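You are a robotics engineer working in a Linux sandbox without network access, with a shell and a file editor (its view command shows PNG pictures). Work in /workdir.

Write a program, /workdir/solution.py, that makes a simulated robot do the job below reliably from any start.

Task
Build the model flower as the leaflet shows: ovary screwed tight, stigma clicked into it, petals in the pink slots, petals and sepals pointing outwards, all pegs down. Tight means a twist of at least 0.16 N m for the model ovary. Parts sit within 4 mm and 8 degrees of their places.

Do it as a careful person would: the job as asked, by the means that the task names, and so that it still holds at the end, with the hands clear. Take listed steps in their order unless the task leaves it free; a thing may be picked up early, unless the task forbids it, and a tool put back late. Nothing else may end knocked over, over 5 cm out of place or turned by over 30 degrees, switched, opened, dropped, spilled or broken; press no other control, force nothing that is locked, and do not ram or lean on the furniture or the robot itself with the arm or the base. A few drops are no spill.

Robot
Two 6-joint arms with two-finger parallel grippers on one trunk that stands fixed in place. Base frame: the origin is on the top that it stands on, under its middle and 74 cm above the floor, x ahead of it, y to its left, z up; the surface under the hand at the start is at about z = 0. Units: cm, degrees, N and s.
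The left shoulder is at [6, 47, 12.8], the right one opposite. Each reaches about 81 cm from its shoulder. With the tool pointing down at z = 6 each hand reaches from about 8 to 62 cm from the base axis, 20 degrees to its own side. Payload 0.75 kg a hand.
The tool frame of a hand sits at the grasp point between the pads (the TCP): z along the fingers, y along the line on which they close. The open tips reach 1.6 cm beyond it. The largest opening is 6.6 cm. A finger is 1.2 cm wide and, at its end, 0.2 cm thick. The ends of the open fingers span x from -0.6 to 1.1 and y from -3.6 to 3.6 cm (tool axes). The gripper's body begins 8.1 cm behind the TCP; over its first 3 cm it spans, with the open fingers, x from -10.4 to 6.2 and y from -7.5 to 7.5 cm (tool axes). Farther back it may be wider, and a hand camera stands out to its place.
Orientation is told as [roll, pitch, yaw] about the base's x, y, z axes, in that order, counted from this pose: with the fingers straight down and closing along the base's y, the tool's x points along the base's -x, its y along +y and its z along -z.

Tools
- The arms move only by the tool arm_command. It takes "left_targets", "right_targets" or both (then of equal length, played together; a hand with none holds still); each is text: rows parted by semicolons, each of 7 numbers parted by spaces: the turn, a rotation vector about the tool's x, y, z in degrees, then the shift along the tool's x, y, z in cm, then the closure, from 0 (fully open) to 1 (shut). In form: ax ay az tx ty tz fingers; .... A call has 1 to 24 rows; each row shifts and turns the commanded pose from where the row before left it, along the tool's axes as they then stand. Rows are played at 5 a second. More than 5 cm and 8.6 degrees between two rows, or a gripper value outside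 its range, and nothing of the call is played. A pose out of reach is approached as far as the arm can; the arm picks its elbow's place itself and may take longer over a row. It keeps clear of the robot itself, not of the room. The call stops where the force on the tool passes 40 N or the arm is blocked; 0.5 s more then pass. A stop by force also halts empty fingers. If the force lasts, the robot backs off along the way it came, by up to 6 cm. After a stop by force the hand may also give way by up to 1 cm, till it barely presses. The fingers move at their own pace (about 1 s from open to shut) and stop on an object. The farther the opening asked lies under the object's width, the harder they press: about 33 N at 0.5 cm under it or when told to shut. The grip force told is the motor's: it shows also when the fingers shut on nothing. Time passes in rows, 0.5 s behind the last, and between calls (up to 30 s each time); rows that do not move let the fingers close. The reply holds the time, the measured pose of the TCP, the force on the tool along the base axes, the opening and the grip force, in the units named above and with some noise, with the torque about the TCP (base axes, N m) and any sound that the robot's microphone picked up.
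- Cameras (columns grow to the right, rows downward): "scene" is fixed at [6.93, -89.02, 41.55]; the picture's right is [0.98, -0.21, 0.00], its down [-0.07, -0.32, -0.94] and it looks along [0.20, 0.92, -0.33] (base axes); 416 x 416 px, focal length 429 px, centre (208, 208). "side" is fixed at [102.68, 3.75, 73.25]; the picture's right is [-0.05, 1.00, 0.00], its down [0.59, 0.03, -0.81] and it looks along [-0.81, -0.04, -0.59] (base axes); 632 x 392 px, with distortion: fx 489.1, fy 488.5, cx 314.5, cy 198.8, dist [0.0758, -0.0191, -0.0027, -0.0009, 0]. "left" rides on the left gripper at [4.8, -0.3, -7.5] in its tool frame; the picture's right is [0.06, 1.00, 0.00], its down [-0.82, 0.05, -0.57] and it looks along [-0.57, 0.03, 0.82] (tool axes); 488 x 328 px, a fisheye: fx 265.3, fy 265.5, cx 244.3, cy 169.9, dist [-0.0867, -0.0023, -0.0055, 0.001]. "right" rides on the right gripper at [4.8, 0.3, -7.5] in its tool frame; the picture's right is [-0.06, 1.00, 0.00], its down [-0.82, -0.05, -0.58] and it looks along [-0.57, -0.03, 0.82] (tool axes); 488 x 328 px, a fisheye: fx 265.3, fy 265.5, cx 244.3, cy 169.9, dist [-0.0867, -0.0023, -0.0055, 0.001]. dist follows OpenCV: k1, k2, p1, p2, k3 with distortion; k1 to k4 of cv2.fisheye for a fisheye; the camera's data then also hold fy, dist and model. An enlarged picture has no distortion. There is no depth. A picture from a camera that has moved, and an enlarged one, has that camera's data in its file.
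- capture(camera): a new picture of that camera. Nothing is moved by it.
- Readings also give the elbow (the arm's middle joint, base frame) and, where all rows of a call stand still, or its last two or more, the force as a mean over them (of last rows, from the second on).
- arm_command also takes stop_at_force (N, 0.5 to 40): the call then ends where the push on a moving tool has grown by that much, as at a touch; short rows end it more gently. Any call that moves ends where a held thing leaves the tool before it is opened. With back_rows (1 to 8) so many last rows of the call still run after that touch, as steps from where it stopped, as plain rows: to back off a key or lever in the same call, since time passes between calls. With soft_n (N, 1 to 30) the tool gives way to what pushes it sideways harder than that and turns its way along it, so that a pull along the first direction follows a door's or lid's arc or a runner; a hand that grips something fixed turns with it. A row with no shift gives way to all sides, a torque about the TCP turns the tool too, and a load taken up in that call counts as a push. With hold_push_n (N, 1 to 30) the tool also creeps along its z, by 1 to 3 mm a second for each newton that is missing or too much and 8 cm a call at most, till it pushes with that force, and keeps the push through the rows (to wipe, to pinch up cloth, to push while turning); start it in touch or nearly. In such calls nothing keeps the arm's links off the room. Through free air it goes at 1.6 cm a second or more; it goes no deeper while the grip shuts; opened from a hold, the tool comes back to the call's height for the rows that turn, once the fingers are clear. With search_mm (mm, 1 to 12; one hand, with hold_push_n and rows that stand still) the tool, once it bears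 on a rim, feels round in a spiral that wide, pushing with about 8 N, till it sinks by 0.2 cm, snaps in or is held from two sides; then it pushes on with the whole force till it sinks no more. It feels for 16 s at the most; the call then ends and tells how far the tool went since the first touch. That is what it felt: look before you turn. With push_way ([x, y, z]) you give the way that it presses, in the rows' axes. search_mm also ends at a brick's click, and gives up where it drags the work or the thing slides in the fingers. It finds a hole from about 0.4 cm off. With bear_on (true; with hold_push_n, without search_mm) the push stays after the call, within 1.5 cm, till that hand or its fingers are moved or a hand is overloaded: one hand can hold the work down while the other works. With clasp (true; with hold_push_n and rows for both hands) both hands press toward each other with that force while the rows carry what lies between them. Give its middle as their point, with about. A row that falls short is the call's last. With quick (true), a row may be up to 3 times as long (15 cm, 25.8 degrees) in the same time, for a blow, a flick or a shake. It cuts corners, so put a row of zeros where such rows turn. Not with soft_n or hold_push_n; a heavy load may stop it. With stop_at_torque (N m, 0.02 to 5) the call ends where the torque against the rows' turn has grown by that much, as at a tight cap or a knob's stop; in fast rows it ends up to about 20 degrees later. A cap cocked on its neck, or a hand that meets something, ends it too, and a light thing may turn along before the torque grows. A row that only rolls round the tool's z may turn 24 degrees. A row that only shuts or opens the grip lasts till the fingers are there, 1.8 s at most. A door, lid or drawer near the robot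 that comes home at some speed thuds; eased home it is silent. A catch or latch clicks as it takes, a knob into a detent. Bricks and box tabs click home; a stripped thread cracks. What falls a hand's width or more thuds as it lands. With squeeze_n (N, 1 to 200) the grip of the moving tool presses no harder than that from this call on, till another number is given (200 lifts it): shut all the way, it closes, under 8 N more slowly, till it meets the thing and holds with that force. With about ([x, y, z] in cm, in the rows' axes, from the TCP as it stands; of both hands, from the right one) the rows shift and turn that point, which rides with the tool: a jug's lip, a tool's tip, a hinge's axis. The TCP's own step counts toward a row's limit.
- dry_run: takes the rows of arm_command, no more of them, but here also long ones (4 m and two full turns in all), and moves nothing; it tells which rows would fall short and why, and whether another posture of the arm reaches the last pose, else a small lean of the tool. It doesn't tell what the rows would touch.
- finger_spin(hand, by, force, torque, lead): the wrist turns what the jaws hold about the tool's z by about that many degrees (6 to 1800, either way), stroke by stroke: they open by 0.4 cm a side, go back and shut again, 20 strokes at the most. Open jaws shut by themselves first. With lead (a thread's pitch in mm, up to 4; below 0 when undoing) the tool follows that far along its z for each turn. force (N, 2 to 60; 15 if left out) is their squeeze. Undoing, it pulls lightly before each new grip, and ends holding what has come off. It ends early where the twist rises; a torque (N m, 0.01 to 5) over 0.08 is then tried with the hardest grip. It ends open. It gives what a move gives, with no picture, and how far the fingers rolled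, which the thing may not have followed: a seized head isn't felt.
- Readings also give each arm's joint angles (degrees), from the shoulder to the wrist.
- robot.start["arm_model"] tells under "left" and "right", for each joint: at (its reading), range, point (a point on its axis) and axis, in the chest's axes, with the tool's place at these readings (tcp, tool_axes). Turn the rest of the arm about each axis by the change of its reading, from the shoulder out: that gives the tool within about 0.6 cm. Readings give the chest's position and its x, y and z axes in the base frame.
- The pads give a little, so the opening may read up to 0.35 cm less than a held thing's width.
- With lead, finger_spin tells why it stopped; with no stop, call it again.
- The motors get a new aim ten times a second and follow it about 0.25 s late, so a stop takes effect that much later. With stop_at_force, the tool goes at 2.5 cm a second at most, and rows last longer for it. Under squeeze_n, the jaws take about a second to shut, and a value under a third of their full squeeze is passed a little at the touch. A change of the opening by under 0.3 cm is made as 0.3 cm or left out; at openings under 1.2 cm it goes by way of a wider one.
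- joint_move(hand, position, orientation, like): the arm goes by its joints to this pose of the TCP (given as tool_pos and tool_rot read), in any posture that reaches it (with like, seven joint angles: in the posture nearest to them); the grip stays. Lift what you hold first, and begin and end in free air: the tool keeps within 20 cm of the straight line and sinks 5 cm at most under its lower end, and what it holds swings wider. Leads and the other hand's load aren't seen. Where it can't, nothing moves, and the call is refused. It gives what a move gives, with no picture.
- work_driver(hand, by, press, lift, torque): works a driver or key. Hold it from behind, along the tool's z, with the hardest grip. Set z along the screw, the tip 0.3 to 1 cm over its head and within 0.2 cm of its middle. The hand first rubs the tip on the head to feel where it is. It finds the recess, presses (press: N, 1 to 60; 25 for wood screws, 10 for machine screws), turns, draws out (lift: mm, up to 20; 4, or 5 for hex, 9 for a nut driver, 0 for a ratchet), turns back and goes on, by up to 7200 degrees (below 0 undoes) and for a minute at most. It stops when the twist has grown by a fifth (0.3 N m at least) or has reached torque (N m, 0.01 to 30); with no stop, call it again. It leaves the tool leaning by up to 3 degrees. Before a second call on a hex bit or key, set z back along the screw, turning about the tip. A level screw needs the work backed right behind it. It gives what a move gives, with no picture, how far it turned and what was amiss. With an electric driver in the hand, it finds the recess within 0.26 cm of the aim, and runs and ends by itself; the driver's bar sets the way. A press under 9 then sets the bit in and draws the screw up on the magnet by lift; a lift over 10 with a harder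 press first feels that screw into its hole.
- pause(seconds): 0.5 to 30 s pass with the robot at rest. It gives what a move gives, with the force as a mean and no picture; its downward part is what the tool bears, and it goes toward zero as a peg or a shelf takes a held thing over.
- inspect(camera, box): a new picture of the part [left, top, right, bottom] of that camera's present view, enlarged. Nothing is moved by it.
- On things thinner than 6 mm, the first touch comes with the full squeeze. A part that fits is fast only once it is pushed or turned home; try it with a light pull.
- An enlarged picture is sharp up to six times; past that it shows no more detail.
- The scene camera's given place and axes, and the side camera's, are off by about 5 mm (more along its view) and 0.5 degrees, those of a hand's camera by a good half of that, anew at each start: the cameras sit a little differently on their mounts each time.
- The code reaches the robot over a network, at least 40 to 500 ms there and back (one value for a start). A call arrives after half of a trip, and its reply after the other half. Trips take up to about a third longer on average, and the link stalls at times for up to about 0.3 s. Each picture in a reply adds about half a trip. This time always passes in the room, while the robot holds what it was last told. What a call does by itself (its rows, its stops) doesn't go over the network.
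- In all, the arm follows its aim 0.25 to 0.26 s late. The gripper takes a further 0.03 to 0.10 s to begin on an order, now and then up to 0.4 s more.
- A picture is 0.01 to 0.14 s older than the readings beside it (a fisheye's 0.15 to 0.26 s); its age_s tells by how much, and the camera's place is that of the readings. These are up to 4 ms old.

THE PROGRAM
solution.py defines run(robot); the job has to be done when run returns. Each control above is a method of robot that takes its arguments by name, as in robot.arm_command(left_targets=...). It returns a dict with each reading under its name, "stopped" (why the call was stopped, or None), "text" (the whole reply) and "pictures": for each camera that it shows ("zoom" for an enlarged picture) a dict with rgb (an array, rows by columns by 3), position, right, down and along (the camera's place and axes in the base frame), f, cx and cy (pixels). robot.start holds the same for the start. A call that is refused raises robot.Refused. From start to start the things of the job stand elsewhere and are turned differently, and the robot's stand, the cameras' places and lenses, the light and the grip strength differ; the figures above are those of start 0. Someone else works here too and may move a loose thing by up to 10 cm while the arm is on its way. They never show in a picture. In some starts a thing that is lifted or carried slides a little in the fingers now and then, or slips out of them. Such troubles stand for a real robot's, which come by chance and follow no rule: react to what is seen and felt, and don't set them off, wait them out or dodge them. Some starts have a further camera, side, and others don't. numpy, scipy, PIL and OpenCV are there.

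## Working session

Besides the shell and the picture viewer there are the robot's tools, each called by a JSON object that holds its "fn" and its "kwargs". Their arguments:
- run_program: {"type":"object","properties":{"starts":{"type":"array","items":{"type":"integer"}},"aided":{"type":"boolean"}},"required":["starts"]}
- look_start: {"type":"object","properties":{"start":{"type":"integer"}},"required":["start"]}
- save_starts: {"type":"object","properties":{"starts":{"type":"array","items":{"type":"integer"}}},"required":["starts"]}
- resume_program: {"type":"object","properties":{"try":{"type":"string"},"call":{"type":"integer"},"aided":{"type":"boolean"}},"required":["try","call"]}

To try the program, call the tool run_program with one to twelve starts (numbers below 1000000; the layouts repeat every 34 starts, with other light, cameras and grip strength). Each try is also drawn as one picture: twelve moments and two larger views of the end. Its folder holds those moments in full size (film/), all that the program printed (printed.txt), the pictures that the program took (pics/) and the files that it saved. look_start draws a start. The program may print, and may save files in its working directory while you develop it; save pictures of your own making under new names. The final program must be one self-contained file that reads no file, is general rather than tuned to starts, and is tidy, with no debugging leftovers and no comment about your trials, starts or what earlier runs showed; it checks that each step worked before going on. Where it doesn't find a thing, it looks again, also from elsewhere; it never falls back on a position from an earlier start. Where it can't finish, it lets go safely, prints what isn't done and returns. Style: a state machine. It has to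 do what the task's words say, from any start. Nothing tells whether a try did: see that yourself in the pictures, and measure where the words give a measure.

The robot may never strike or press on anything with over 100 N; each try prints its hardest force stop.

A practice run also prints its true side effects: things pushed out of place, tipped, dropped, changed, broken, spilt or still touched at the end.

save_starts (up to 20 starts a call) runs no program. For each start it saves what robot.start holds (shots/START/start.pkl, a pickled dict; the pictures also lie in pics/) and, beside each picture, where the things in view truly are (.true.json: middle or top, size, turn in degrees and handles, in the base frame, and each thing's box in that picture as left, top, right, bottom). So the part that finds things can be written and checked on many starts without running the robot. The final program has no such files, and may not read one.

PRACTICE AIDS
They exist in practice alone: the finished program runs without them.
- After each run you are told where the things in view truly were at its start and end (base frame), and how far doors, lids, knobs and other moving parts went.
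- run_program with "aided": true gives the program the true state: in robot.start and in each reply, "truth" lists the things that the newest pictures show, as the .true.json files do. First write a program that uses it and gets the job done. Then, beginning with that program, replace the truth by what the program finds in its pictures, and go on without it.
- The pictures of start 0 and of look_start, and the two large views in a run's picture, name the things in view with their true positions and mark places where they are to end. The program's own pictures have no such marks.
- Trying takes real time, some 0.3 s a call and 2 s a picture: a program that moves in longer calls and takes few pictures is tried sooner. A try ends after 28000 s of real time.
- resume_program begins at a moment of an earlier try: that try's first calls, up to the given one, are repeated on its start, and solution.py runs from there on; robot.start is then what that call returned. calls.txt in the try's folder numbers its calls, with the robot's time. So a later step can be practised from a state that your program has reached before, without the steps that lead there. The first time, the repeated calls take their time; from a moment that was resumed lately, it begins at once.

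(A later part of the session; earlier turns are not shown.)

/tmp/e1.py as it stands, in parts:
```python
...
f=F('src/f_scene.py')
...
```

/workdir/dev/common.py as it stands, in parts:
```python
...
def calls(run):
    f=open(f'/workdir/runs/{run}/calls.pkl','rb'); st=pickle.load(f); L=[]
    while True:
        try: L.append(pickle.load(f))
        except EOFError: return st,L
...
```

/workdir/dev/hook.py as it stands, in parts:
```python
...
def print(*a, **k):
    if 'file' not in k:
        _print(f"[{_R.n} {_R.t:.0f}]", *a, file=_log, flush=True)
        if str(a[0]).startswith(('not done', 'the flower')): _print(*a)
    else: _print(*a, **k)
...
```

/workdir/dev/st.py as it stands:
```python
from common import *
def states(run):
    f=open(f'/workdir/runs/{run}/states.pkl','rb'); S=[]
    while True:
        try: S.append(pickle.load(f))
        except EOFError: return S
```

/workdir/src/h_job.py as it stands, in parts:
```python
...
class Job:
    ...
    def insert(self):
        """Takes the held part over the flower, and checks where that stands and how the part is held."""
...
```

```bash
cd /workdir; cat dev/rg.sh; dev/rg.sh 039_start137 51 74 200; echo; dev/rg.sh 039_start155 379 407 200; echo; dev/rg.sh 039_start161 452 504 200; grep -c "snap" runs/039_start*/log.txt
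```

```text
#!/bin/bash
# rg.sh RUN a b [width]: log lines of calls a..b
awk -v a=$2 -v b=$3 '{n=substr($1,2)+0; if(n>=a&&n<=b) print}' /workdir/runs/$1/log.txt | sed 's/  */ /g; s/sight_//' | cut -c1-${4:-130}
[51 90] cpu 20.0
[51 90] missing {} boards 2 leaflet True
[51 90] CHOOSE
[51 90] FETCH ovary [46.4 18.6 1.7] [ 0.9 -0. -0.4] left 0/105 7.24 RELAY
[54 110] part pic 24 q 1.00 t 1.00 seen 1.00 n1 [ 0.01 -0.13 0.08 -0.14 -0.2 2.71]
[56 114] trim 0 True [-0.02 -0.03 -0.16 0. 0.17 0.18] -> [-0.02 -0.03 -0.16 0. 0.17 0.18]
[57 116] trim 0 True [-0.01 -0.06 0.01 -0.04 -0.03 -0.07] -> [-0.01 -0.06 0.01 -0.04 -0.03 -0.07]
[59 118] STOPPED stopped in row 6 (left hand): the held thing left the tool; the commanded pose is now the measured one
[59 118] interrupted: stopped in row 6 (left hand): the held thing left the tool; the commanded pose is now the measured one
[59 118] opening 0.0
[59 118] RECOVER
[61 122] CARRY
[61 122] LOST
[61 122] lost a ovary
[62 123] SURVEY
[73 139] missing {} boards 2 leaflet True
[73 139] CHOOSE
[73 139] FETCH ovary [49.8 18.2 2. ] [ 1. 0. -0.] left 0/50 2.0 

[379 575] stand True pic 93 q 0.93 t 0.93 seen 0.45 n1 [-0.06 0.01 -0. -0.05 -0.35 -0. ]
[379 575] fitted petal True pic 93 q 0.93 t 0.93 seen 0.50 n1 [-0.04 0.04 0.16 -0.1 2.58 0.4 ]
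[379 575] CHOOSE
[379 575] FETCH stigma [ 8.9 -24.2 0.8] [1. 0. 0.] right 0/50 4.54 
[382 581] part pic 94 q 0.97 t 0.92 seen 1.00 n1 [-0.18 -0.15 0.03 0.31 0.11 1.18]
[384 584] trim 0 True [ 0.11 0.1 0.07 0.27 -0.45 0.24] -> [ 0.11 0.1 0.07 0.27 -0.45 0.24]
[388 589] trim 3 False [ 0.24 0.11 -0.24 -0.07 -0.34 0.03] -> [ 0.26 0.08 -0.24 -0.24 0.51 -0.45]
[390 592] opening 1.63
[390 592] CARRY
[391 592] held True pic 95 q 1.00 t 1.00 seen 0.76 n1 [-0.15 0.03 -0.09 2.08 1.08 2.68]
[391 592] INSERT
[392 594] SOUND heard: thud
[392 594] STOPPED stopped in row 6 (right hand): the held thing left the tool; the commanded pose is now the measured one
[392 594] interrupted: stopped in row 6 (right hand): the held thing left the tool; the commanded pose is now the measured one
[392 594] RECOVER
[394 597] CARRY
[394 597] LOST
[394 597] lost a stigma
[395 598] SURVEY
[406 612] missing {} boards 2 leaflet True
[406 612] CHOOSE
[406 612] FETCH stigma [ 10.8 -23.2 0.8] [ 1. -0. 0.] right 0/90 7.25 RELAY

[452 636] stand True pic 110 q 0.80 t 0.80 seen 0.31 n1 [ 0.01 0.04 -0.03 0.09 -0.01 -0.02]
[452 636] fitted stamen True pic 110 q 0.97 t 0.94 seen 0.93 n1 [-0.01 0.01 0.09 -0.78 1.65 0.77]
[452 636] CHOOSE
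[452 636] FETCH stamen [ 42.8 -15.5 4.8] [0. 0. 1.] right 0/60 11.7 RELAY
[454 640] part pic 111 q 0.94 t 0.94 seen 0.84 n1 [-0.1 -0.09 -0.14 0. 0.26 1.29]
[456 643] trim 0 True [-0.06 0.21 0.12 0.33 0.49 -0.13] -> [-0.06 0.21 0.12 0.33 0.49 -0.13]
[457 644] trim 0 True [-0.1 0.09 -0.02 -0.05 0.37 0.15] -> [-0.1 0.09 -0.02 -0.05 0.37 0.15]
[459 647] opening 1.11
[459 647] CARRY
[460 647] held True pic 112 q 0.95 t 0.95 seen 0.78 n1 [ 0.25 -0.01 -0.37 -0.99 -4.11 0.02]
[460 647] LAY_DOWN
[464 653] trim 2 False [ 0.01 0.01 -0.48 0.1 -0.02 -0.1 ] -> [-0.03 0.06 -0.15 0.95 0.84 -0.47]
[466 655] CHOOSE
[466 655] FETCH stamen [ 42.7 -15.7 4.8] [ 0. -0. 1.] right 0/60 11.65 RELAY
[468 658] part pic 113 q 0.95 t 0.95 seen 0.80 n1 [-0.03 0.09 -0.13 0.54 0.53 1.02]
[470 660] trim 0 True [ 0.04 -0.08 -0.05 0.12 0.1 0.05] -> [ 0.04 -0.08 -0.05 0.12 0.1 0.05]
[471 662] trim 0 True [ 0.04 -0.02 0.07 0.21 0.26 -0.04] -> [ 0.04 -0.02 0.07 0.21 0.26 -0.04]
[473 665] opening 1.13
[473 665] CARRY
[474 665] held True pic 114 q 0.94 t 0.94 seen 0.65 n1 [ 0.05 -0.03 0.07 -0.18 0.15 0.01]
[474 665] LAY_DOWN
[478 672] trim 2 True [ 0.18 -0.07 -0.35 0.06 -0.15 0.18] -> [ 0.02 -0.12 -0.13 -0.48 0.26 0.04]
[480 675] CHOOSE
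[480 675] FETCH stamen [ 11.8 -20.5 0.8] [ 1. -0. -0.] left 0/50 3.55 
[483 681] part pic 115 q 0.98 t 0.96 seen 1.00 n1 [-0.25 0.14 0.02 -0.11 2.4 1.45]
[485 684] trim 0 True [-0.1 0.02 0.13 0.07 -0.15 -0.49] -> [-0.1 0.02 0.13 0.07 -0.15 -0.49]
[486 686] trim 0 True [-0.15 -0.01 -0.13 0.08 0.02 -0.25] -> [-0.15 -0.01 -0.13 0.08 0.02 -0.25]
[488 688] opening 1.13
[488 688] CARRY
[489 688] held True pic 116 q 0.99 t 0.99 seen 0.78 n1 [-0.04 0.05 0.01 0.22 -0.21 0.81]
[489 688] INSERT
[491 693] held True pic 117 q 0.96 t 0.96 seen 0.73 n1 [ 0. -0. -0.01 -0.05 -0.03 0.01]
[491 693] stand True pic 117 q 0.91 t 0.91 seen 0.14 n1 [-0.05 -0.07 -0.07 -0.04 -0.11 0.36]
[491 693] ALIGN
[493 695] held True pic 118 q 0.96 t 0.96 seen 0.74 n1 [ 0. -0. 0.01 -0.06 0.08 -0.02]
[493 695] stand True pic 118 q 0.86 t 0.86 seen 0.17 n1 [-0.04 0.14 0.03 -0.45 -0.42 -0.29]
[498 700] trim 5 True [-0.18 -0.06 -0.23 0.1 -0.06 -0.19] -> [-0.03 -0.05 0.12 -1.42 0.21 -0.45]
[498 700] SEAT
[501 704] stamen seated 0.04
[503 707] VERIFY
[504 707] stand True pic 119 q 0.85 t 0.85 seen 0.20 n1 [-0.01 0.02 0.05 -0.17 -0.21 0.12]
[504 707] fitted stamen True pic 119 q 0.98 t 0.95 seen 0.93 n1 [-0.03 -0.02 0.04 -0. 1.13 1.21]
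[504 707] CHOOSE
[504 707] INSPECT
runs/039_start136/log.txt:1
runs/039_start137/log.txt:1
runs/039_start138/log.txt:1
runs/039_start139/log.txt:1
runs/039_start142/log.txt:1
runs/039_start147/log.txt:1
runs/039_start149/log.txt:1
runs/039_start152/log.txt:1
runs/039_start155/log.txt:1
runs/039_start160/log.txt:1
runs/039_start161/log.txt:1
runs/039_start164/log.txt:1
```

```bash
cd /workdir; cat dev/q1.py; python3 dev/q1.py 039_start155 384 393 | cut -c1-260;  python3 dev/q1.py 039_start137 54 60 | cut -c1-260; ls runs/039_start155/o*held* | head -60 | tr '\n' ' '
```

```text
import sys; sys.path.insert(0,'dev')
from st import *
np.set_printoptions(precision=2)
run=sys.argv[1]; a,b=int(sys.argv[2]),int(sys.argv[3])
S=states(run); st,L=calls(run)
for i,(n,d) in enumerate(S):
    if a<=d['n']<=b:
        x=d['arms'][d['arm']]; print(n,d['n'],'aim',x['aim'],'read',x['read'])
h=d['arm']
for k in range(a,b):
    n,kw,o=L[k]
    if n=='joint_move': print(k+1,'JM',o if isinstance(o,str) else np.delete(o[kw['hand']+'_joint angles'],2))
    if n=='arm_command' and isinstance(o,dict):
        h='left' if 'left_targets' in kw else 'right'
        print(k+1,h,len(kw[h+'_targets'].split(';')),np.delete(o[h+'_joint angles'],2),o[h+'_tool_pos'],o[h+'_wrist_force'],o['stopped'], [l[50:130] for l in o['text'].splitlines() if 'short' in l or 'reach' in l])
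carry 390 aim [124.25  -4.68 144.32 -41.98  65.68 119.34] read [123.82  -3.88 145.39 -42.58  64.88 119.51]
insert 391 aim [124.25  -4.68 144.32 -41.98  65.68 119.34] read [123.82  -3.88 145.39 -42.58  64.88 119.51]
recover 392 aim [115.56 -20.11 101.28 -32.5  108.    80.7 ] read [115.8  -19.92 101.47 -32.24 108.19  80.39]
385 right 5 [123.8   1.4 146.5 -43.2  60.4 124.5] [6.29, -26.08, 2.16] [-7.9, -9.5, 20.2] None []
386 right 1 [124.4   1.8 146.5 -43.7  60.7 125.4] [6.27, -26.08, 2.16] [-7.1, -11.8, 23.8] None []
387 right 1 [124.    1.5 146.5 -43.4  60.4 123.9] [6.29, -26.05, 2.17] [-7.3, -10.6, 16.6] None []
388 right 1 [124.5   1.9 146.5 -43.9  60.7 125.2] [6.26, -26.05, 2.15] [-9.8, -16.3, 29.3] None []
389 right 1 [124.5   2.6 146.2 -45.2  60.2 125.9] [6.21, -25.58, 2.01] [-7.3, -5.8, 17.6] None []
390 right 6 [123.8  -3.9 145.3 -42.5  64.9 119.4] [6.46, -25.68, 4.73] [-0.5, -1.2, -3.4] None []
392 right 19 [115.8 -19.9 101.4 -32.2 108.2  80.3] [5.87, -23.45, 30.65] [-0.5, 0.1, 0.4] stopped in row 6 (right hand): the held thing left the tool; the commanded pose is now the measured one []
393 right 7 [115.6 -30.  101.3 -32.3 108.   80.1] [7.45, -26.51, 34.2] [-1.7, 1.3, 2.3] None []
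recover 59 aim [ 29.98  37.32  65.75  12.36  84.96 113.61] read [ 30.01  38.46  66.41  12.36  85.01 113.6 ]
55 left 1 [ 28.8  39.7  59.8  11.9  90.8 114. ] [47.69, 19.37, 7.96] [-5.9, 2.9, -0.6] None []
56 left 5 [ 29.5  39.6  65.6  12.2  84.8 112.9] [46.83, 19.06, 5.04] [3.3, -2.4, 0.7] None []
57 left 5 [ 30.   40.4  68.3  12.4  81.5 112.7] [46.33, 18.84, 2.95] [1.0, -0.3, 1.2] None []
58 left 1 [ 30.   40.4  68.5  12.7  81.3 112.6] [46.28, 18.74, 2.92] [3.5, -0.6, 8.2] None []
59 left 6 [ 30.   38.5  66.4  12.4  85.  113.6] [46.32, 18.8, 5.66] [-0.8, 0.7, -3.0] stopped in row 6 (left hand): the held thing left the tool; the commanded pose is now the measured one []
60 left 6 [ 30.   34.2  66.4  12.4  85.2 113.6] [46.62, 18.64, 9.29] [3.3, -1.0, -0.7] None []
runs/039_start155/o025_held.jpg runs/039_start155/o027_held.jpg runs/039_start155/o028_held.jpg runs/039_start155/o029_held.jpg runs/039_start155/o037_held.jpg runs/039_start155/o038_held.jpg runs/039_start155/o039_held.jpg runs/039_start155/o040_held.jpg runs/039_start155/o041_held.jpg runs/039_start155/o044_held.jpg runs/039_start155/o045_held.jpg runs/039_start155/o046_held.jpg runs/039_start155/o047_held.jpg runs/039_start155/o050_held.jpg runs/039_start155/o051_held.jpg runs/039_start155/o052_held.jpg runs/039_start155/o053_held.jpg runs/039_start155/o054_held.jpg runs/039_start155/o055_held.jpg runs/039_start155/o058_held.jpg runs/039_start155/o059_held.jpg runs/039_start155/o060_held.jpg runs/039_start155/o063_held.jpg runs/039_start155/o064_held.jpg runs/039_start155/o065_held.jpg runs/039_start155/o068_held.jpg runs/039_start155/o069_held.jpg runs/039_start155/o070_held.jpg runs/039_start155/o073_held.jpg runs/039_start155/o074_held.jpg runs/039_start155/o075_held.jpg runs/039_start155/o078_held.jpg runs/039_start155/o079_held.jpg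 runs/039_start155/o080_held.jpg runs/039_start155/o081_held.jpg runs/039_start155/o082_held.jpg runs/039_start155/o085_held.jpg runs/039_start155/o086_held.jpg runs/039_start155/o087_held.jpg runs/039_start155/o090_held.jpg runs/039_start155/o091_held.jpg runs/039_start155/o092_held.jpg runs/039_start155/o095_held.jpg runs/039_start155/o102_held.jpg runs/039_start155/o104_held.jpg runs/039_start155/o105_held.jpg runs/039_start155/o106_held.jpg runs/039_start155/o107_held.jpg runs/039_start155/o111_held.jpg runs/039_start155/o112_held.jpg runs/039_start155/o113_held.jpg runs/039_start155/o116_held.jpg runs/039_start155/o117_held.jpg runs/039_start155/o118_held.jpg runs/039_start155/o121_held.jpg runs/039_start155/o122_held.jpg runs/039_start155/o123_held.jpg runs/039_start155/o124_held.jpg runs/039_start155/o125_held.jpg runs/039_start155/o128_held.jpg 
```

```bash
cd /workdir; cat dev/st.py; cat > dev/t65.py <<'E'
import sys, glob, os; sys.path.insert(0,'dev')
from st import *
np.set_printoptions(precision=1,suppress=True)
for run in sorted(sum([glob.glob(f'runs/{r}_start*') for r in sys.argv[2:]],[])):
    run=os.path.basename(run); S=states(run); st,L=calls(run); marks=[(d['n'],n,d) for n,d in S]
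    worst={}
    for k,(n,kw,o) in enumerate(L):
        if n!='arm_command' or not isinstance(o,dict): continue
        h='left' if 'left_targets' in kw else 'right'; f=np.array(o[h+'_wrist_force'])
        i=max(i for i,m in enumerate(marks) if m[0]<=k); name=marks[i][1]
        if name=='press': continue
        if np.linalg.norm(f)>float(sys.argv[1]):
            if i not in worst or np.linalg.norm(f)>np.linalg.norm(worst[i][2]): worst[i]=(k+1,name,f,o[h+'_tool_pos'],marks[i][2]['plan'] and marks[i][2]['plan'][0][0],h,np.delete(o[h+'_joint angles'],2)[2])
    for w in worst.values(): print(run[4:],*w)
E
python3 dev/t65.py 17 037 039
```

```text
from common import *
def states(run):
    f=open(f'/workdir/runs/{run}/states.pkl','rb'); S=[]
    while True:
        try: S.append(pickle.load(f))
        except EOFError: return S
start129 400 seat [-6.7 -9.3 13.1] [36.8, -1.32, 21.32] stigma right 54.9
start2062 209 fetch [-7.6 -3.6 17.8] [10.55, -19.65, 1.93] sepal right 129.0
start2071 356 fetch [-7.3  0.3 26.5] [19.61, -37.07, 2.35] stigma right 147.9
start136 396 fetch [-4.4 -1.8 23.4] [14.36, -33.79, 1.97] stigma right 144.3
start138 336 fetch [  6.7 -10.   25.2] [14.12, -34.77, 1.52] stigma right 143.2
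start142 207 fetch [  2.6 -12.6  18.7] [14.44, -17.93, 2.47] sepal right 140.4
start142 227 fetch [-10.8 -17.7  20.3] [20.01, -17.32, 2.17] sepal right 146.6
start142 260 seat [-2.7  9.4 14.4] [24.02, 2.74, 13.9] sepal left 91.9
start142 267 seat [-3.2 11.8 14.8] [23.97, 2.75, 13.91] sepal left 92.3
start155 145 seat [-6.7  8.1 13.9] [37.38, 5.57, 14.55] sepal left 52.5
start155 388 fetch [ -9.8 -16.3  29.3] [6.26, -26.05, 2.15] stigma right 146.5
start160 247 seat [-3.1  7.8 15.1] [28.6, -2.88, 15.08] petal left 58.1
```

```bash
cd /workdir; grep -n "FETCH stigma" -A9 runs/037_start1019/log.txt | grep -E "FETCH|held|opening|STOPPED" | cut -c1-150; for r in 039_start138 037_start2071 039_start136; do grep -n "FETCH stigma" -A9 runs/$r/log.txt | grep -E "FETCH|held|opening|STOPPED" | cut -c1-150; done; cat dev/t41.py
```

```text
282:[343 552] FETCH stigma [ 13.8 -32.1   0.8] [1. 0. 0.] right 0/105 10.68 RELAY
286-[350 566]     opening 0.72
288-[351 566]     sight_held True pic 92 q 0.93 t 0.93 seen 0.67 n1 [ 0.04 -0.06 -0.05  0.03  0.51  0.31]
291-[352 570] STOPPED stopped in row 14 (right hand): the held thing left the tool; the commanded pose is now the measured one
300:[366 590] FETCH stigma [ -2.  -16.5   0.9] [1. 0. 0.] right 0/50 1.95 
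304-[373 603]     opening 1.63
306-[374 603]     sight_held True pic 99 q 1.00 t 1.00 seen 0.79 n1 [ 0.01 -0.06  0.01  0.09  0.12 -0.15]
308-[377 610]     sight_held False pic 100 q 0.81 t 0.71 seen 0.72 n31 [-0.21 -0.01  0.28 -0.1  -4.23 -0.18]
266:[328 476] FETCH stigma [ 10.2 -34.5   0.8] [1.  0.  0.1] right 0/50 14.83 
270-[339 492]     opening 1.6
272-[340 492]     sight_held True pic 88 q 0.75 t 0.61 seen 0.83 n31 [ 0.01 -0.01 -0.29  1.28 -0.46  1.76]
274-[342 498]     sight_held True pic 89 q 0.95 t 0.92 seen 0.73 n1 [ 0.02  0.02 -0.03  0.18 -0.14  0.33]
287:[351 496] FETCH stigma [ 19.2 -38.2   0.8] [1. 0. 0.] right 0/105 13.48 RELAY
291-[361 513]     opening 0.73
293-[362 513]     sight_held True pic 93 q 1.00 t 1.00 seen 0.58 n1 [-0.12  0.   -0.24 -0.27  0.04 -0.04]
297:[367 525] FETCH stigma [  8.8 -13.9   1. ] [ 1.  0. -0.] right 0/50 2.26 
301-[374 537]     opening 1.64
303-[375 537]     sight_held True pic 95 q 0.97 t 0.97 seen 0.83 n1 [-0.03 -0.   -0.03  0.04 -0.03  0.02]
305-[377 541]     sight_held True pic 96 q 0.89 t 0.87 seen 0.73 n1 [0.   0.01 0.02 0.06 0.13 0.08]
317:[388 610] FETCH stigma [ 13.5 -33.    0.8] [ 1. -0.  0.] right 0/105 9.55 RELAY
321-[398 624]     opening 1.64
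323-[399 624]     sight_held True pic 98 q 0.98 t 0.98 seen 0.83 n1 [-0.12 -0.01 -0.17 -0.07  3.83 -0.78]
327:[403 634] FETCH stigma [19.7  5.4  1. ] [ 1.  0. -0.] left 0/50 2.39 
331-[411 649]     opening 1.64
333-[412 649]     sight_held True pic 100 q 0.98 t 0.98 seen 0.75 n1 [-0.05  0.01 -0.05  0.21 -0.01  0.24]
335-[414 654]     sight_held True pic 101 q 0.88 t 0.71 seen 0.69 n31 [0.01 0.01 0.02 0.07 0.02 0.1 ]
import sys; sys.path.insert(0,'/workdir/dev')
from st import *
run=sys.argv[1]; want=[int(a) for a in sys.argv[2].split(',')]; box=[float(a) for a in sys.argv[3].split(',')] if len(sys.argv)>3 else [0,0,1,1]
st,L=calls(run); k=0; ims=[]
for n,kw,o in L:
    if n in('capture','inspect'):
        k+=1
        if k in want:
            im=list(o['pictures'].values())[0]['rgb']; H,W=im.shape[:2]; im=im[int(box[1]*H):int(box[3]*H),int(box[0]*W):int(box[2]*W)]
            im=cv2.resize(im,None,fx=440/im.shape[0],fy=440/im.shape[0],interpolation=cv2.INTER_CUBIC); ims.append(np.clip(im*1.4,0,255).astype(np.uint8))
cv2.imwrite('/tmp/m.jpg',np.hstack(ims)[...,::-1])
```

```bash
cd /workdir; python3 dev/t41.py 039_start155 94,95,102
```

```text
(no output)
```

View /tmp/m.jpg

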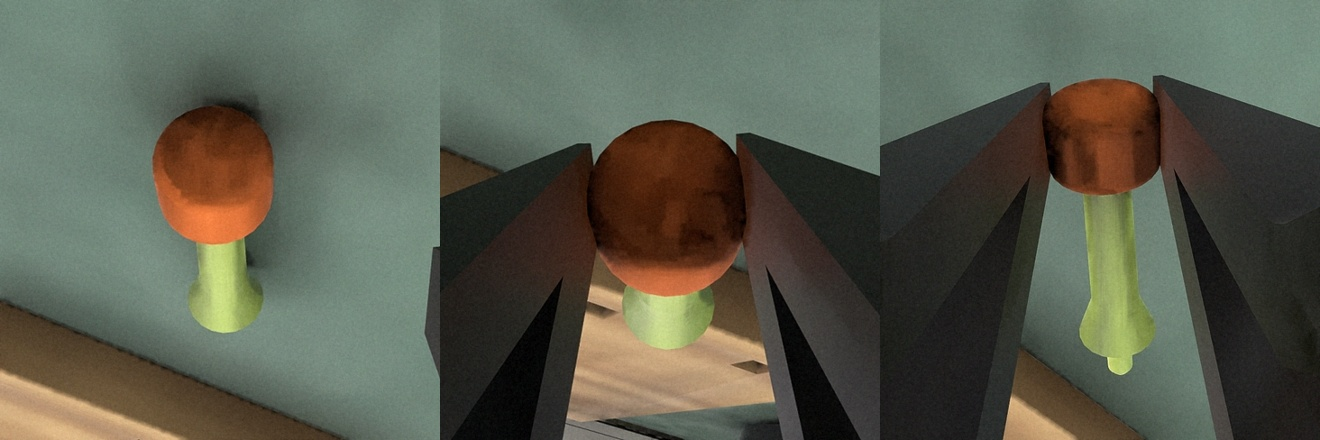

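```bash
cd /workdir; cat > dev/t66.py <<'E'
import sys, glob, os; sys.path.insert(0,'dev')
from st import *
np.set_printoptions(precision=1,suppress=True)
D=collections.defaultdict(list)
for run in sorted(sum([glob.glob(f'runs/{r}_start*') for r in sys.argv[1:]],[])):
    run=os.path.basename(run); S=states(run); st,L=calls(run); marks=[(d['n'],n,d) for n,d in S]
    for k,(n,kw,o) in enumerate(L):
        if n!='arm_command' or not isinstance(o,dict): continue
        h='left' if 'left_targets' in kw else 'right'; f=np.array(o[h+'_wrist_force'])
        i=max(i for i,m in enumerate(marks) if m[0]<=k); name=marks[i][1]
        if name=='fetch': name+='_low' if o[h+'_tool_pos'][2]<3 else '_high'
        D[name].append(f[2])
for k,v in D.items(): print(k,len(v),np.percentile(v,[0,50,90,99,99.9,100]))
E
python3 dev/t66.py 037 039
```

```text
calibrate 360 [-6.2  0.7  2.7  4.1  4.6  4.6]
survey 306 [-5.2 -1.8  2.   2.6  2.9  2.9]
fetch_high 2657 [-7.4  1.3  2.8  5.9  7.6  8.6]
lay_down 166 [-3.7  1.1  3.5  7.8  8.9  9. ]
fetch_low 136 [-1.8  2.5 18.6 26.  28.9 29.3]
insert 461 [-6.2 -2.1  2.2  3.9  4.5  4.5]
align 1762 [-4.3 -0.2  1.7  2.7  3.5  5.6]
seat 2038 [-6.2  1.6  9.5 13.7 15.2 15.8]
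screw 525 [-9.8  0.4  3.   7.7 10.7 11. ]
tighten 268 [-8.9  0.9  6.5 11.7 12.1 12.1]
withdraw 30 [-3.2 -0.2  2.5  4.1  4.5  4.5]
recover 63 [-3.6 -0.7  1.8  2.5  2.8  2.8]
lost 3 [0.2 0.3 0.9 1.1 1.1 1.1]
press 393 [-8.3  2.8 17.7 23.5 26.3 27.3]
inspect 162 [-5.7  1.   3.   3.8  5.2  5.5]
finish 24 [-3.4  2.   2.7  3.3  3.4  3.4]
```

```bash
cd /workdir; cp -r src /tmp/src_039; cat src/a_geom.py src/b_shapes.py
```

```text
import collections
import itertools
import math

import cv2
import numpy as np
from scipy.optimize import least_squares, linear_sum_assignment
from scipy.spatial import cKDTree
from scipy.spatial.transform import Rotation

HANDS = ("left", "right")
EX, EY, EZ = np.eye(3)
FINGERS_DOWN = np.diag([-1.0, 1.0, -1.0])


# ---------------------------------------------------------------- geometry

def unit(v):
    v = np.asarray(v, float)
    return v / (np.linalg.norm(v, axis=-1, keepdims=True) + 1e-12)


def rot(vec):
    """Rotation matrix of a rotation vector in degrees."""
    return cv2.Rodrigues(np.radians(np.asarray(vec, float)))[0]


def rotvec(R):
    return Rotation.from_matrix(R).as_rotvec(degrees=True)


def pose(R=np.eye(3), p=(0, 0, 0)):
    T = np.eye(4)
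    T[:3, :3], T[:3, 3] = R, p
    return T


def shift(p):
    return pose(p=p)


def turn(vec):
    return pose(rot(vec))


def inv(T):
    return pose(T[:3, :3].T, -T[:3, :3].T @ T[:3, 3])


def apply(T, pts):
    return np.asarray(pts, float) @ T[:3, :3].T + T[:3, 3]


def twist(v):
    """Pose of six numbers: a shift in cm, then a rotation vector in degrees."""
    return pose(rot(v[3:6]), v[:3])


def untwist(T):
    return np.concatenate([T[:3, 3], rotvec(T[:3, :3])])


def gap(A, B):
    """Distance and angle between two poses."""
    cos = (np.trace(A[:3, :3].T @ B[:3, :3]) - 1) / 2
    return np.linalg.norm(A[:3, 3] - B[:3, 3]), math.degrees(math.acos(min(1, max(-1, cos))))


def grid(*axes):
    return np.stack(np.meshgrid(*axes, indexing="ij"), -1)


def blend(A, B, t):
    return pose(A[:3, :3] @ rot(t * rotvec(A[:3, :3].T @ B[:3, :3])), (1 - t) * A[:3, 3] + t * B[:3, 3])


def angle_between(a, b):
    return math.degrees(math.acos(min(1, max(-1, float(unit(a) @ unit(b))))))


def frame(z, x, p=(0, 0, 0)):
    """Pose with this z axis and with its x axis as near to x as can be."""
    z = unit(z)
    x = unit(np.asarray(x, float) - z * (z @ x))
    return pose(np.column_stack([x, np.cross(z, x), z]), p)


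def heading(deg):
    return np.array([math.cos(math.radians(deg)), math.sin(math.radians(deg)), 0.0])


def azimuth(v):
    return math.degrees(math.atan2(v[1], v[0]))


def rot_y(deg):
    c, s = math.cos(math.radians(deg)), math.sin(math.radians(deg))
    return np.array([[c, 0, s], [0, 1, 0], [-s, 0, c]])


def rot_z(deg):
    c, s = math.cos(math.radians(deg)), math.sin(math.radians(deg))
    return np.array([[c, -s, 0], [s, c, 0], [0, 0, 1]])


# ---------------------------------------------------------------- kinematics

class Chain:
    """Closed-form kinematics of one arm; joints: waist, shoulder, elbow, roll, pitch, spin."""

    def __init__(self, hand, start):
        model = start["arm_model"][hand]
        points = np.array(model["point"]) + start["chest position"]
        self.sign = 1 if hand == "right" else -1
        self.shoulder = points[1]
        self.upper = np.linalg.norm(points[3] - points[1])
        self.fore = np.linalg.norm(points[5] - points[3])
        self.tool = np.linalg.norm(np.array(model["tcp"]) - model["point"][5])
        rise = (points[3] - points[1]) @ rot_z(self.sign * model["at"][0])
        self.kink = math.degrees(math.atan2(rise[0], rise[2])) - model["at"][1]
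        self.limits = np.delete(np.array(model["range"]), 2, axis=0)

    def links(self, q):
        """Elbow, wrist and the tool's pose."""
        waist = rot_z(self.sign * q[0])
        elbow = self.shoulder + self.upper * (waist @ rot_y(q[1] + self.kink))[:, 2]
        fore = waist @ rot_y(q[1] + q[2])
        wrist = elbow + self.fore * fore[:, 2]
        R = fore @ rot_z(self.sign * q[3]) @ rot_y(q[4]) @ rot_z(self.sign * q[5])
        return elbow, wrist, pose(R, wrist + self.tool * R[:, 2])

    def forward(self, q):
        return self.links(q)[2]

    def inverse(self, T):
        """Joint angles with the elbow up, or None where the arm is too short."""
        d = T[:3, 3] - self.tool * T[:3, 2] - self.shoulder
        length = np.linalg.norm(d)
        cos = (length ** 2 - self.upper ** 2 - self.fore ** 2) / (2 * self.upper * self.fore)
        if abs(cos) >= 1:
            return None
        bend = math.acos(cos)
        lean = math.acos(d[2] / length) - math.atan2(self.fore * math.sin(bend), self.upper + self.fore * cos)
        waist, shoulder, elbow = azimuth(d), math.degrees(lean) - self.kink, math.degrees(bend) + self.kink
        W = (rot_z(waist) @ rot_y(shoulder + elbow)).T @ T[:3, :3]
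        pitch = math.degrees(math.acos(min(1, max(-1, W[2, 2]))))
        roll = math.degrees(math.atan2(W[1, 2], W[0, 2]))
        spin = math.degrees(math.atan2(W[2, 1], -W[2, 0]))
        return np.array([self.sign * waist, shoulder, elbow, self.sign * roll, pitch, self.sign * spin])


# ---------------------------------------------------------------- shapes

class Shape:
    """Triangle mesh made of lofts; a loft is a stack of rings with one tint."""

    def __init__(self, lofts):
        self.lofts = [(np.asarray(rings, float), tint) for rings, tint in lofts]
        vertices, faces, self.tints, owner = [], [], [], []
        for index, (rings, tint) in enumerate(self.lofts):
            count, n = rings.shape[:2]
            base, new = len(vertices), []
            for i, j in itertools.product(range(count - 1), range(n)):
                a, b = base + i * n + j, base + i * n + (j + 1) % n
                new += [(a, b, b + n), (a, b + n, a + n)]
            last = base + (count - 1) * n
            for j in range(n):
                new += [(base + count * n, base + (j + 1) % n, base + j),
                        (base + count * n + 1, last + j, last + (j + 1) % n)]
            vertices += [*rings.reshape(-1, 3), rings[0].mean(0), rings[-1].mean(0)]
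            if np.linalg.det(np.array(vertices)[new]).sum() < 0:
                new = [face[::-1] for face in new]
            faces += new
            owner += [index] * len(new)
            self.tints.append(tint)
        self.vertices, self.faces = np.array(vertices), np.array(faces)
        sides = {}
        for index, face in enumerate(faces):
            for k in range(3):
                sides.setdefault(tuple(sorted((face[k], face[k - 1]))), []).append((index, face[k - 2]))
        self.edges = np.array(list(sides))
        self.edge_faces, self.edge_apex = np.array(list(sides.values())).transpose(2, 0, 1)
        self.face_loft = np.array(owner)
        self.edge_loft = self.face_loft[self.edge_faces[:, 0]]
        a, b, c = self.vertices[self.faces].transpose(1, 0, 2)
        self.normals = unit(np.cross(b - a, c - a))
        self.offsets = (self.normals * a).sum(1)
        self.crease = (self.normals[self.edge_faces[:, 0]] * self.normals[self.edge_faces[:, 1]]).sum(1) < 0.5
        self.areas = np.linalg.norm(np.cross(b - a, c - a), axis=1) / 2
        self.centre = (self.vertices.min(0) + self.vertices.max(0)) / 2
        self.radius = np.linalg.norm(self.vertices - self.centre, axis=1).max()

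    def squashed(self, axis, share):
        """This shape with only a share of its thickness along an axis."""
        return Shape([(rings - (1 - share) * rings @ np.outer(axis, axis), tint) for rings, tint in self.lofts])

    def facing(self, eye):
        return self.normals @ eye > self.offsets

    def surface(self, count, tint=None):
        """Points spread over the surface, or over its part of one tint, and the face of each."""
        steps = np.arange(count) + 0.5
        ends = np.cumsum(self.areas * (tint is None or np.array(self.tints)[self.face_loft] == tint))
        face = np.searchsorted(ends, steps * ends[-1] / count)
        s, t = np.sqrt(steps * 0.7548777 % 1)[:, None], (steps * 0.5698403 % 1)[:, None]
        a, b, c = self.vertices[self.faces[face]].transpose(1, 0, 2)
        return (1 - s) * a + s * (1 - t) * b + s * t * c, face

    def cloud(self, spacing):
        """Points on the surface and along the sharp edges, about this far apart."""
        pts = [self.surface(int(3 * self.areas.sum() / spacing ** 2))[0]]
        for a, b in self.vertices[self.edges[self.crease]]:
            pts.insert(0, np.linspace(a, b, int(2 * np.linalg.norm(b - a) / spacing) + 2))
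        pts = np.vstack(pts)
        return pts[np.unique(np.round(pts / spacing), axis=0, return_index=True)[1]]


def square_rings(levels):
    """Rings of (z, half length, half width)."""
    return [[(x, y, z), (-x, y, z), (-x, -y, z), (x, -y, z)] for z, x, y in levels]


def box_rings(x0, x1, y0, y1, z0, z1):
    return [[(x1, y1, z), (x0, y1, z), (x0, y0, z), (x1, y0, z)] for z in (z0, z1)]


def round_rings(levels, sides=20):
    """Rings of (z, radius)."""
    return [[r * heading(360 * k / sides) + z * EZ for k in range(sides)] for z, r in levels]


def blade_rings(stations, thickness):
    """Cross sections of a cupped blade from stations of (x, z, half width, rise of the rim)."""
    stations = np.asarray(stations, float)
    along = unit(np.gradient(stations[:, :2], axis=0))
    across = np.array([-1, -0.55, 0, 0.55, 1])
    rings = []
    for (x, z, width, rise), (dx, dz) in zip(stations, along):
        normal = np.array([-dz, 0, dx])
        middle = np.array([x, 0, z]) + np.outer(across * width, EY) + np.outer(rise * across ** 2, normal)
        rings.append([*(middle + normal * thickness / 2), *(middle - normal * thickness / 2)[::-1]])
    return rings
```

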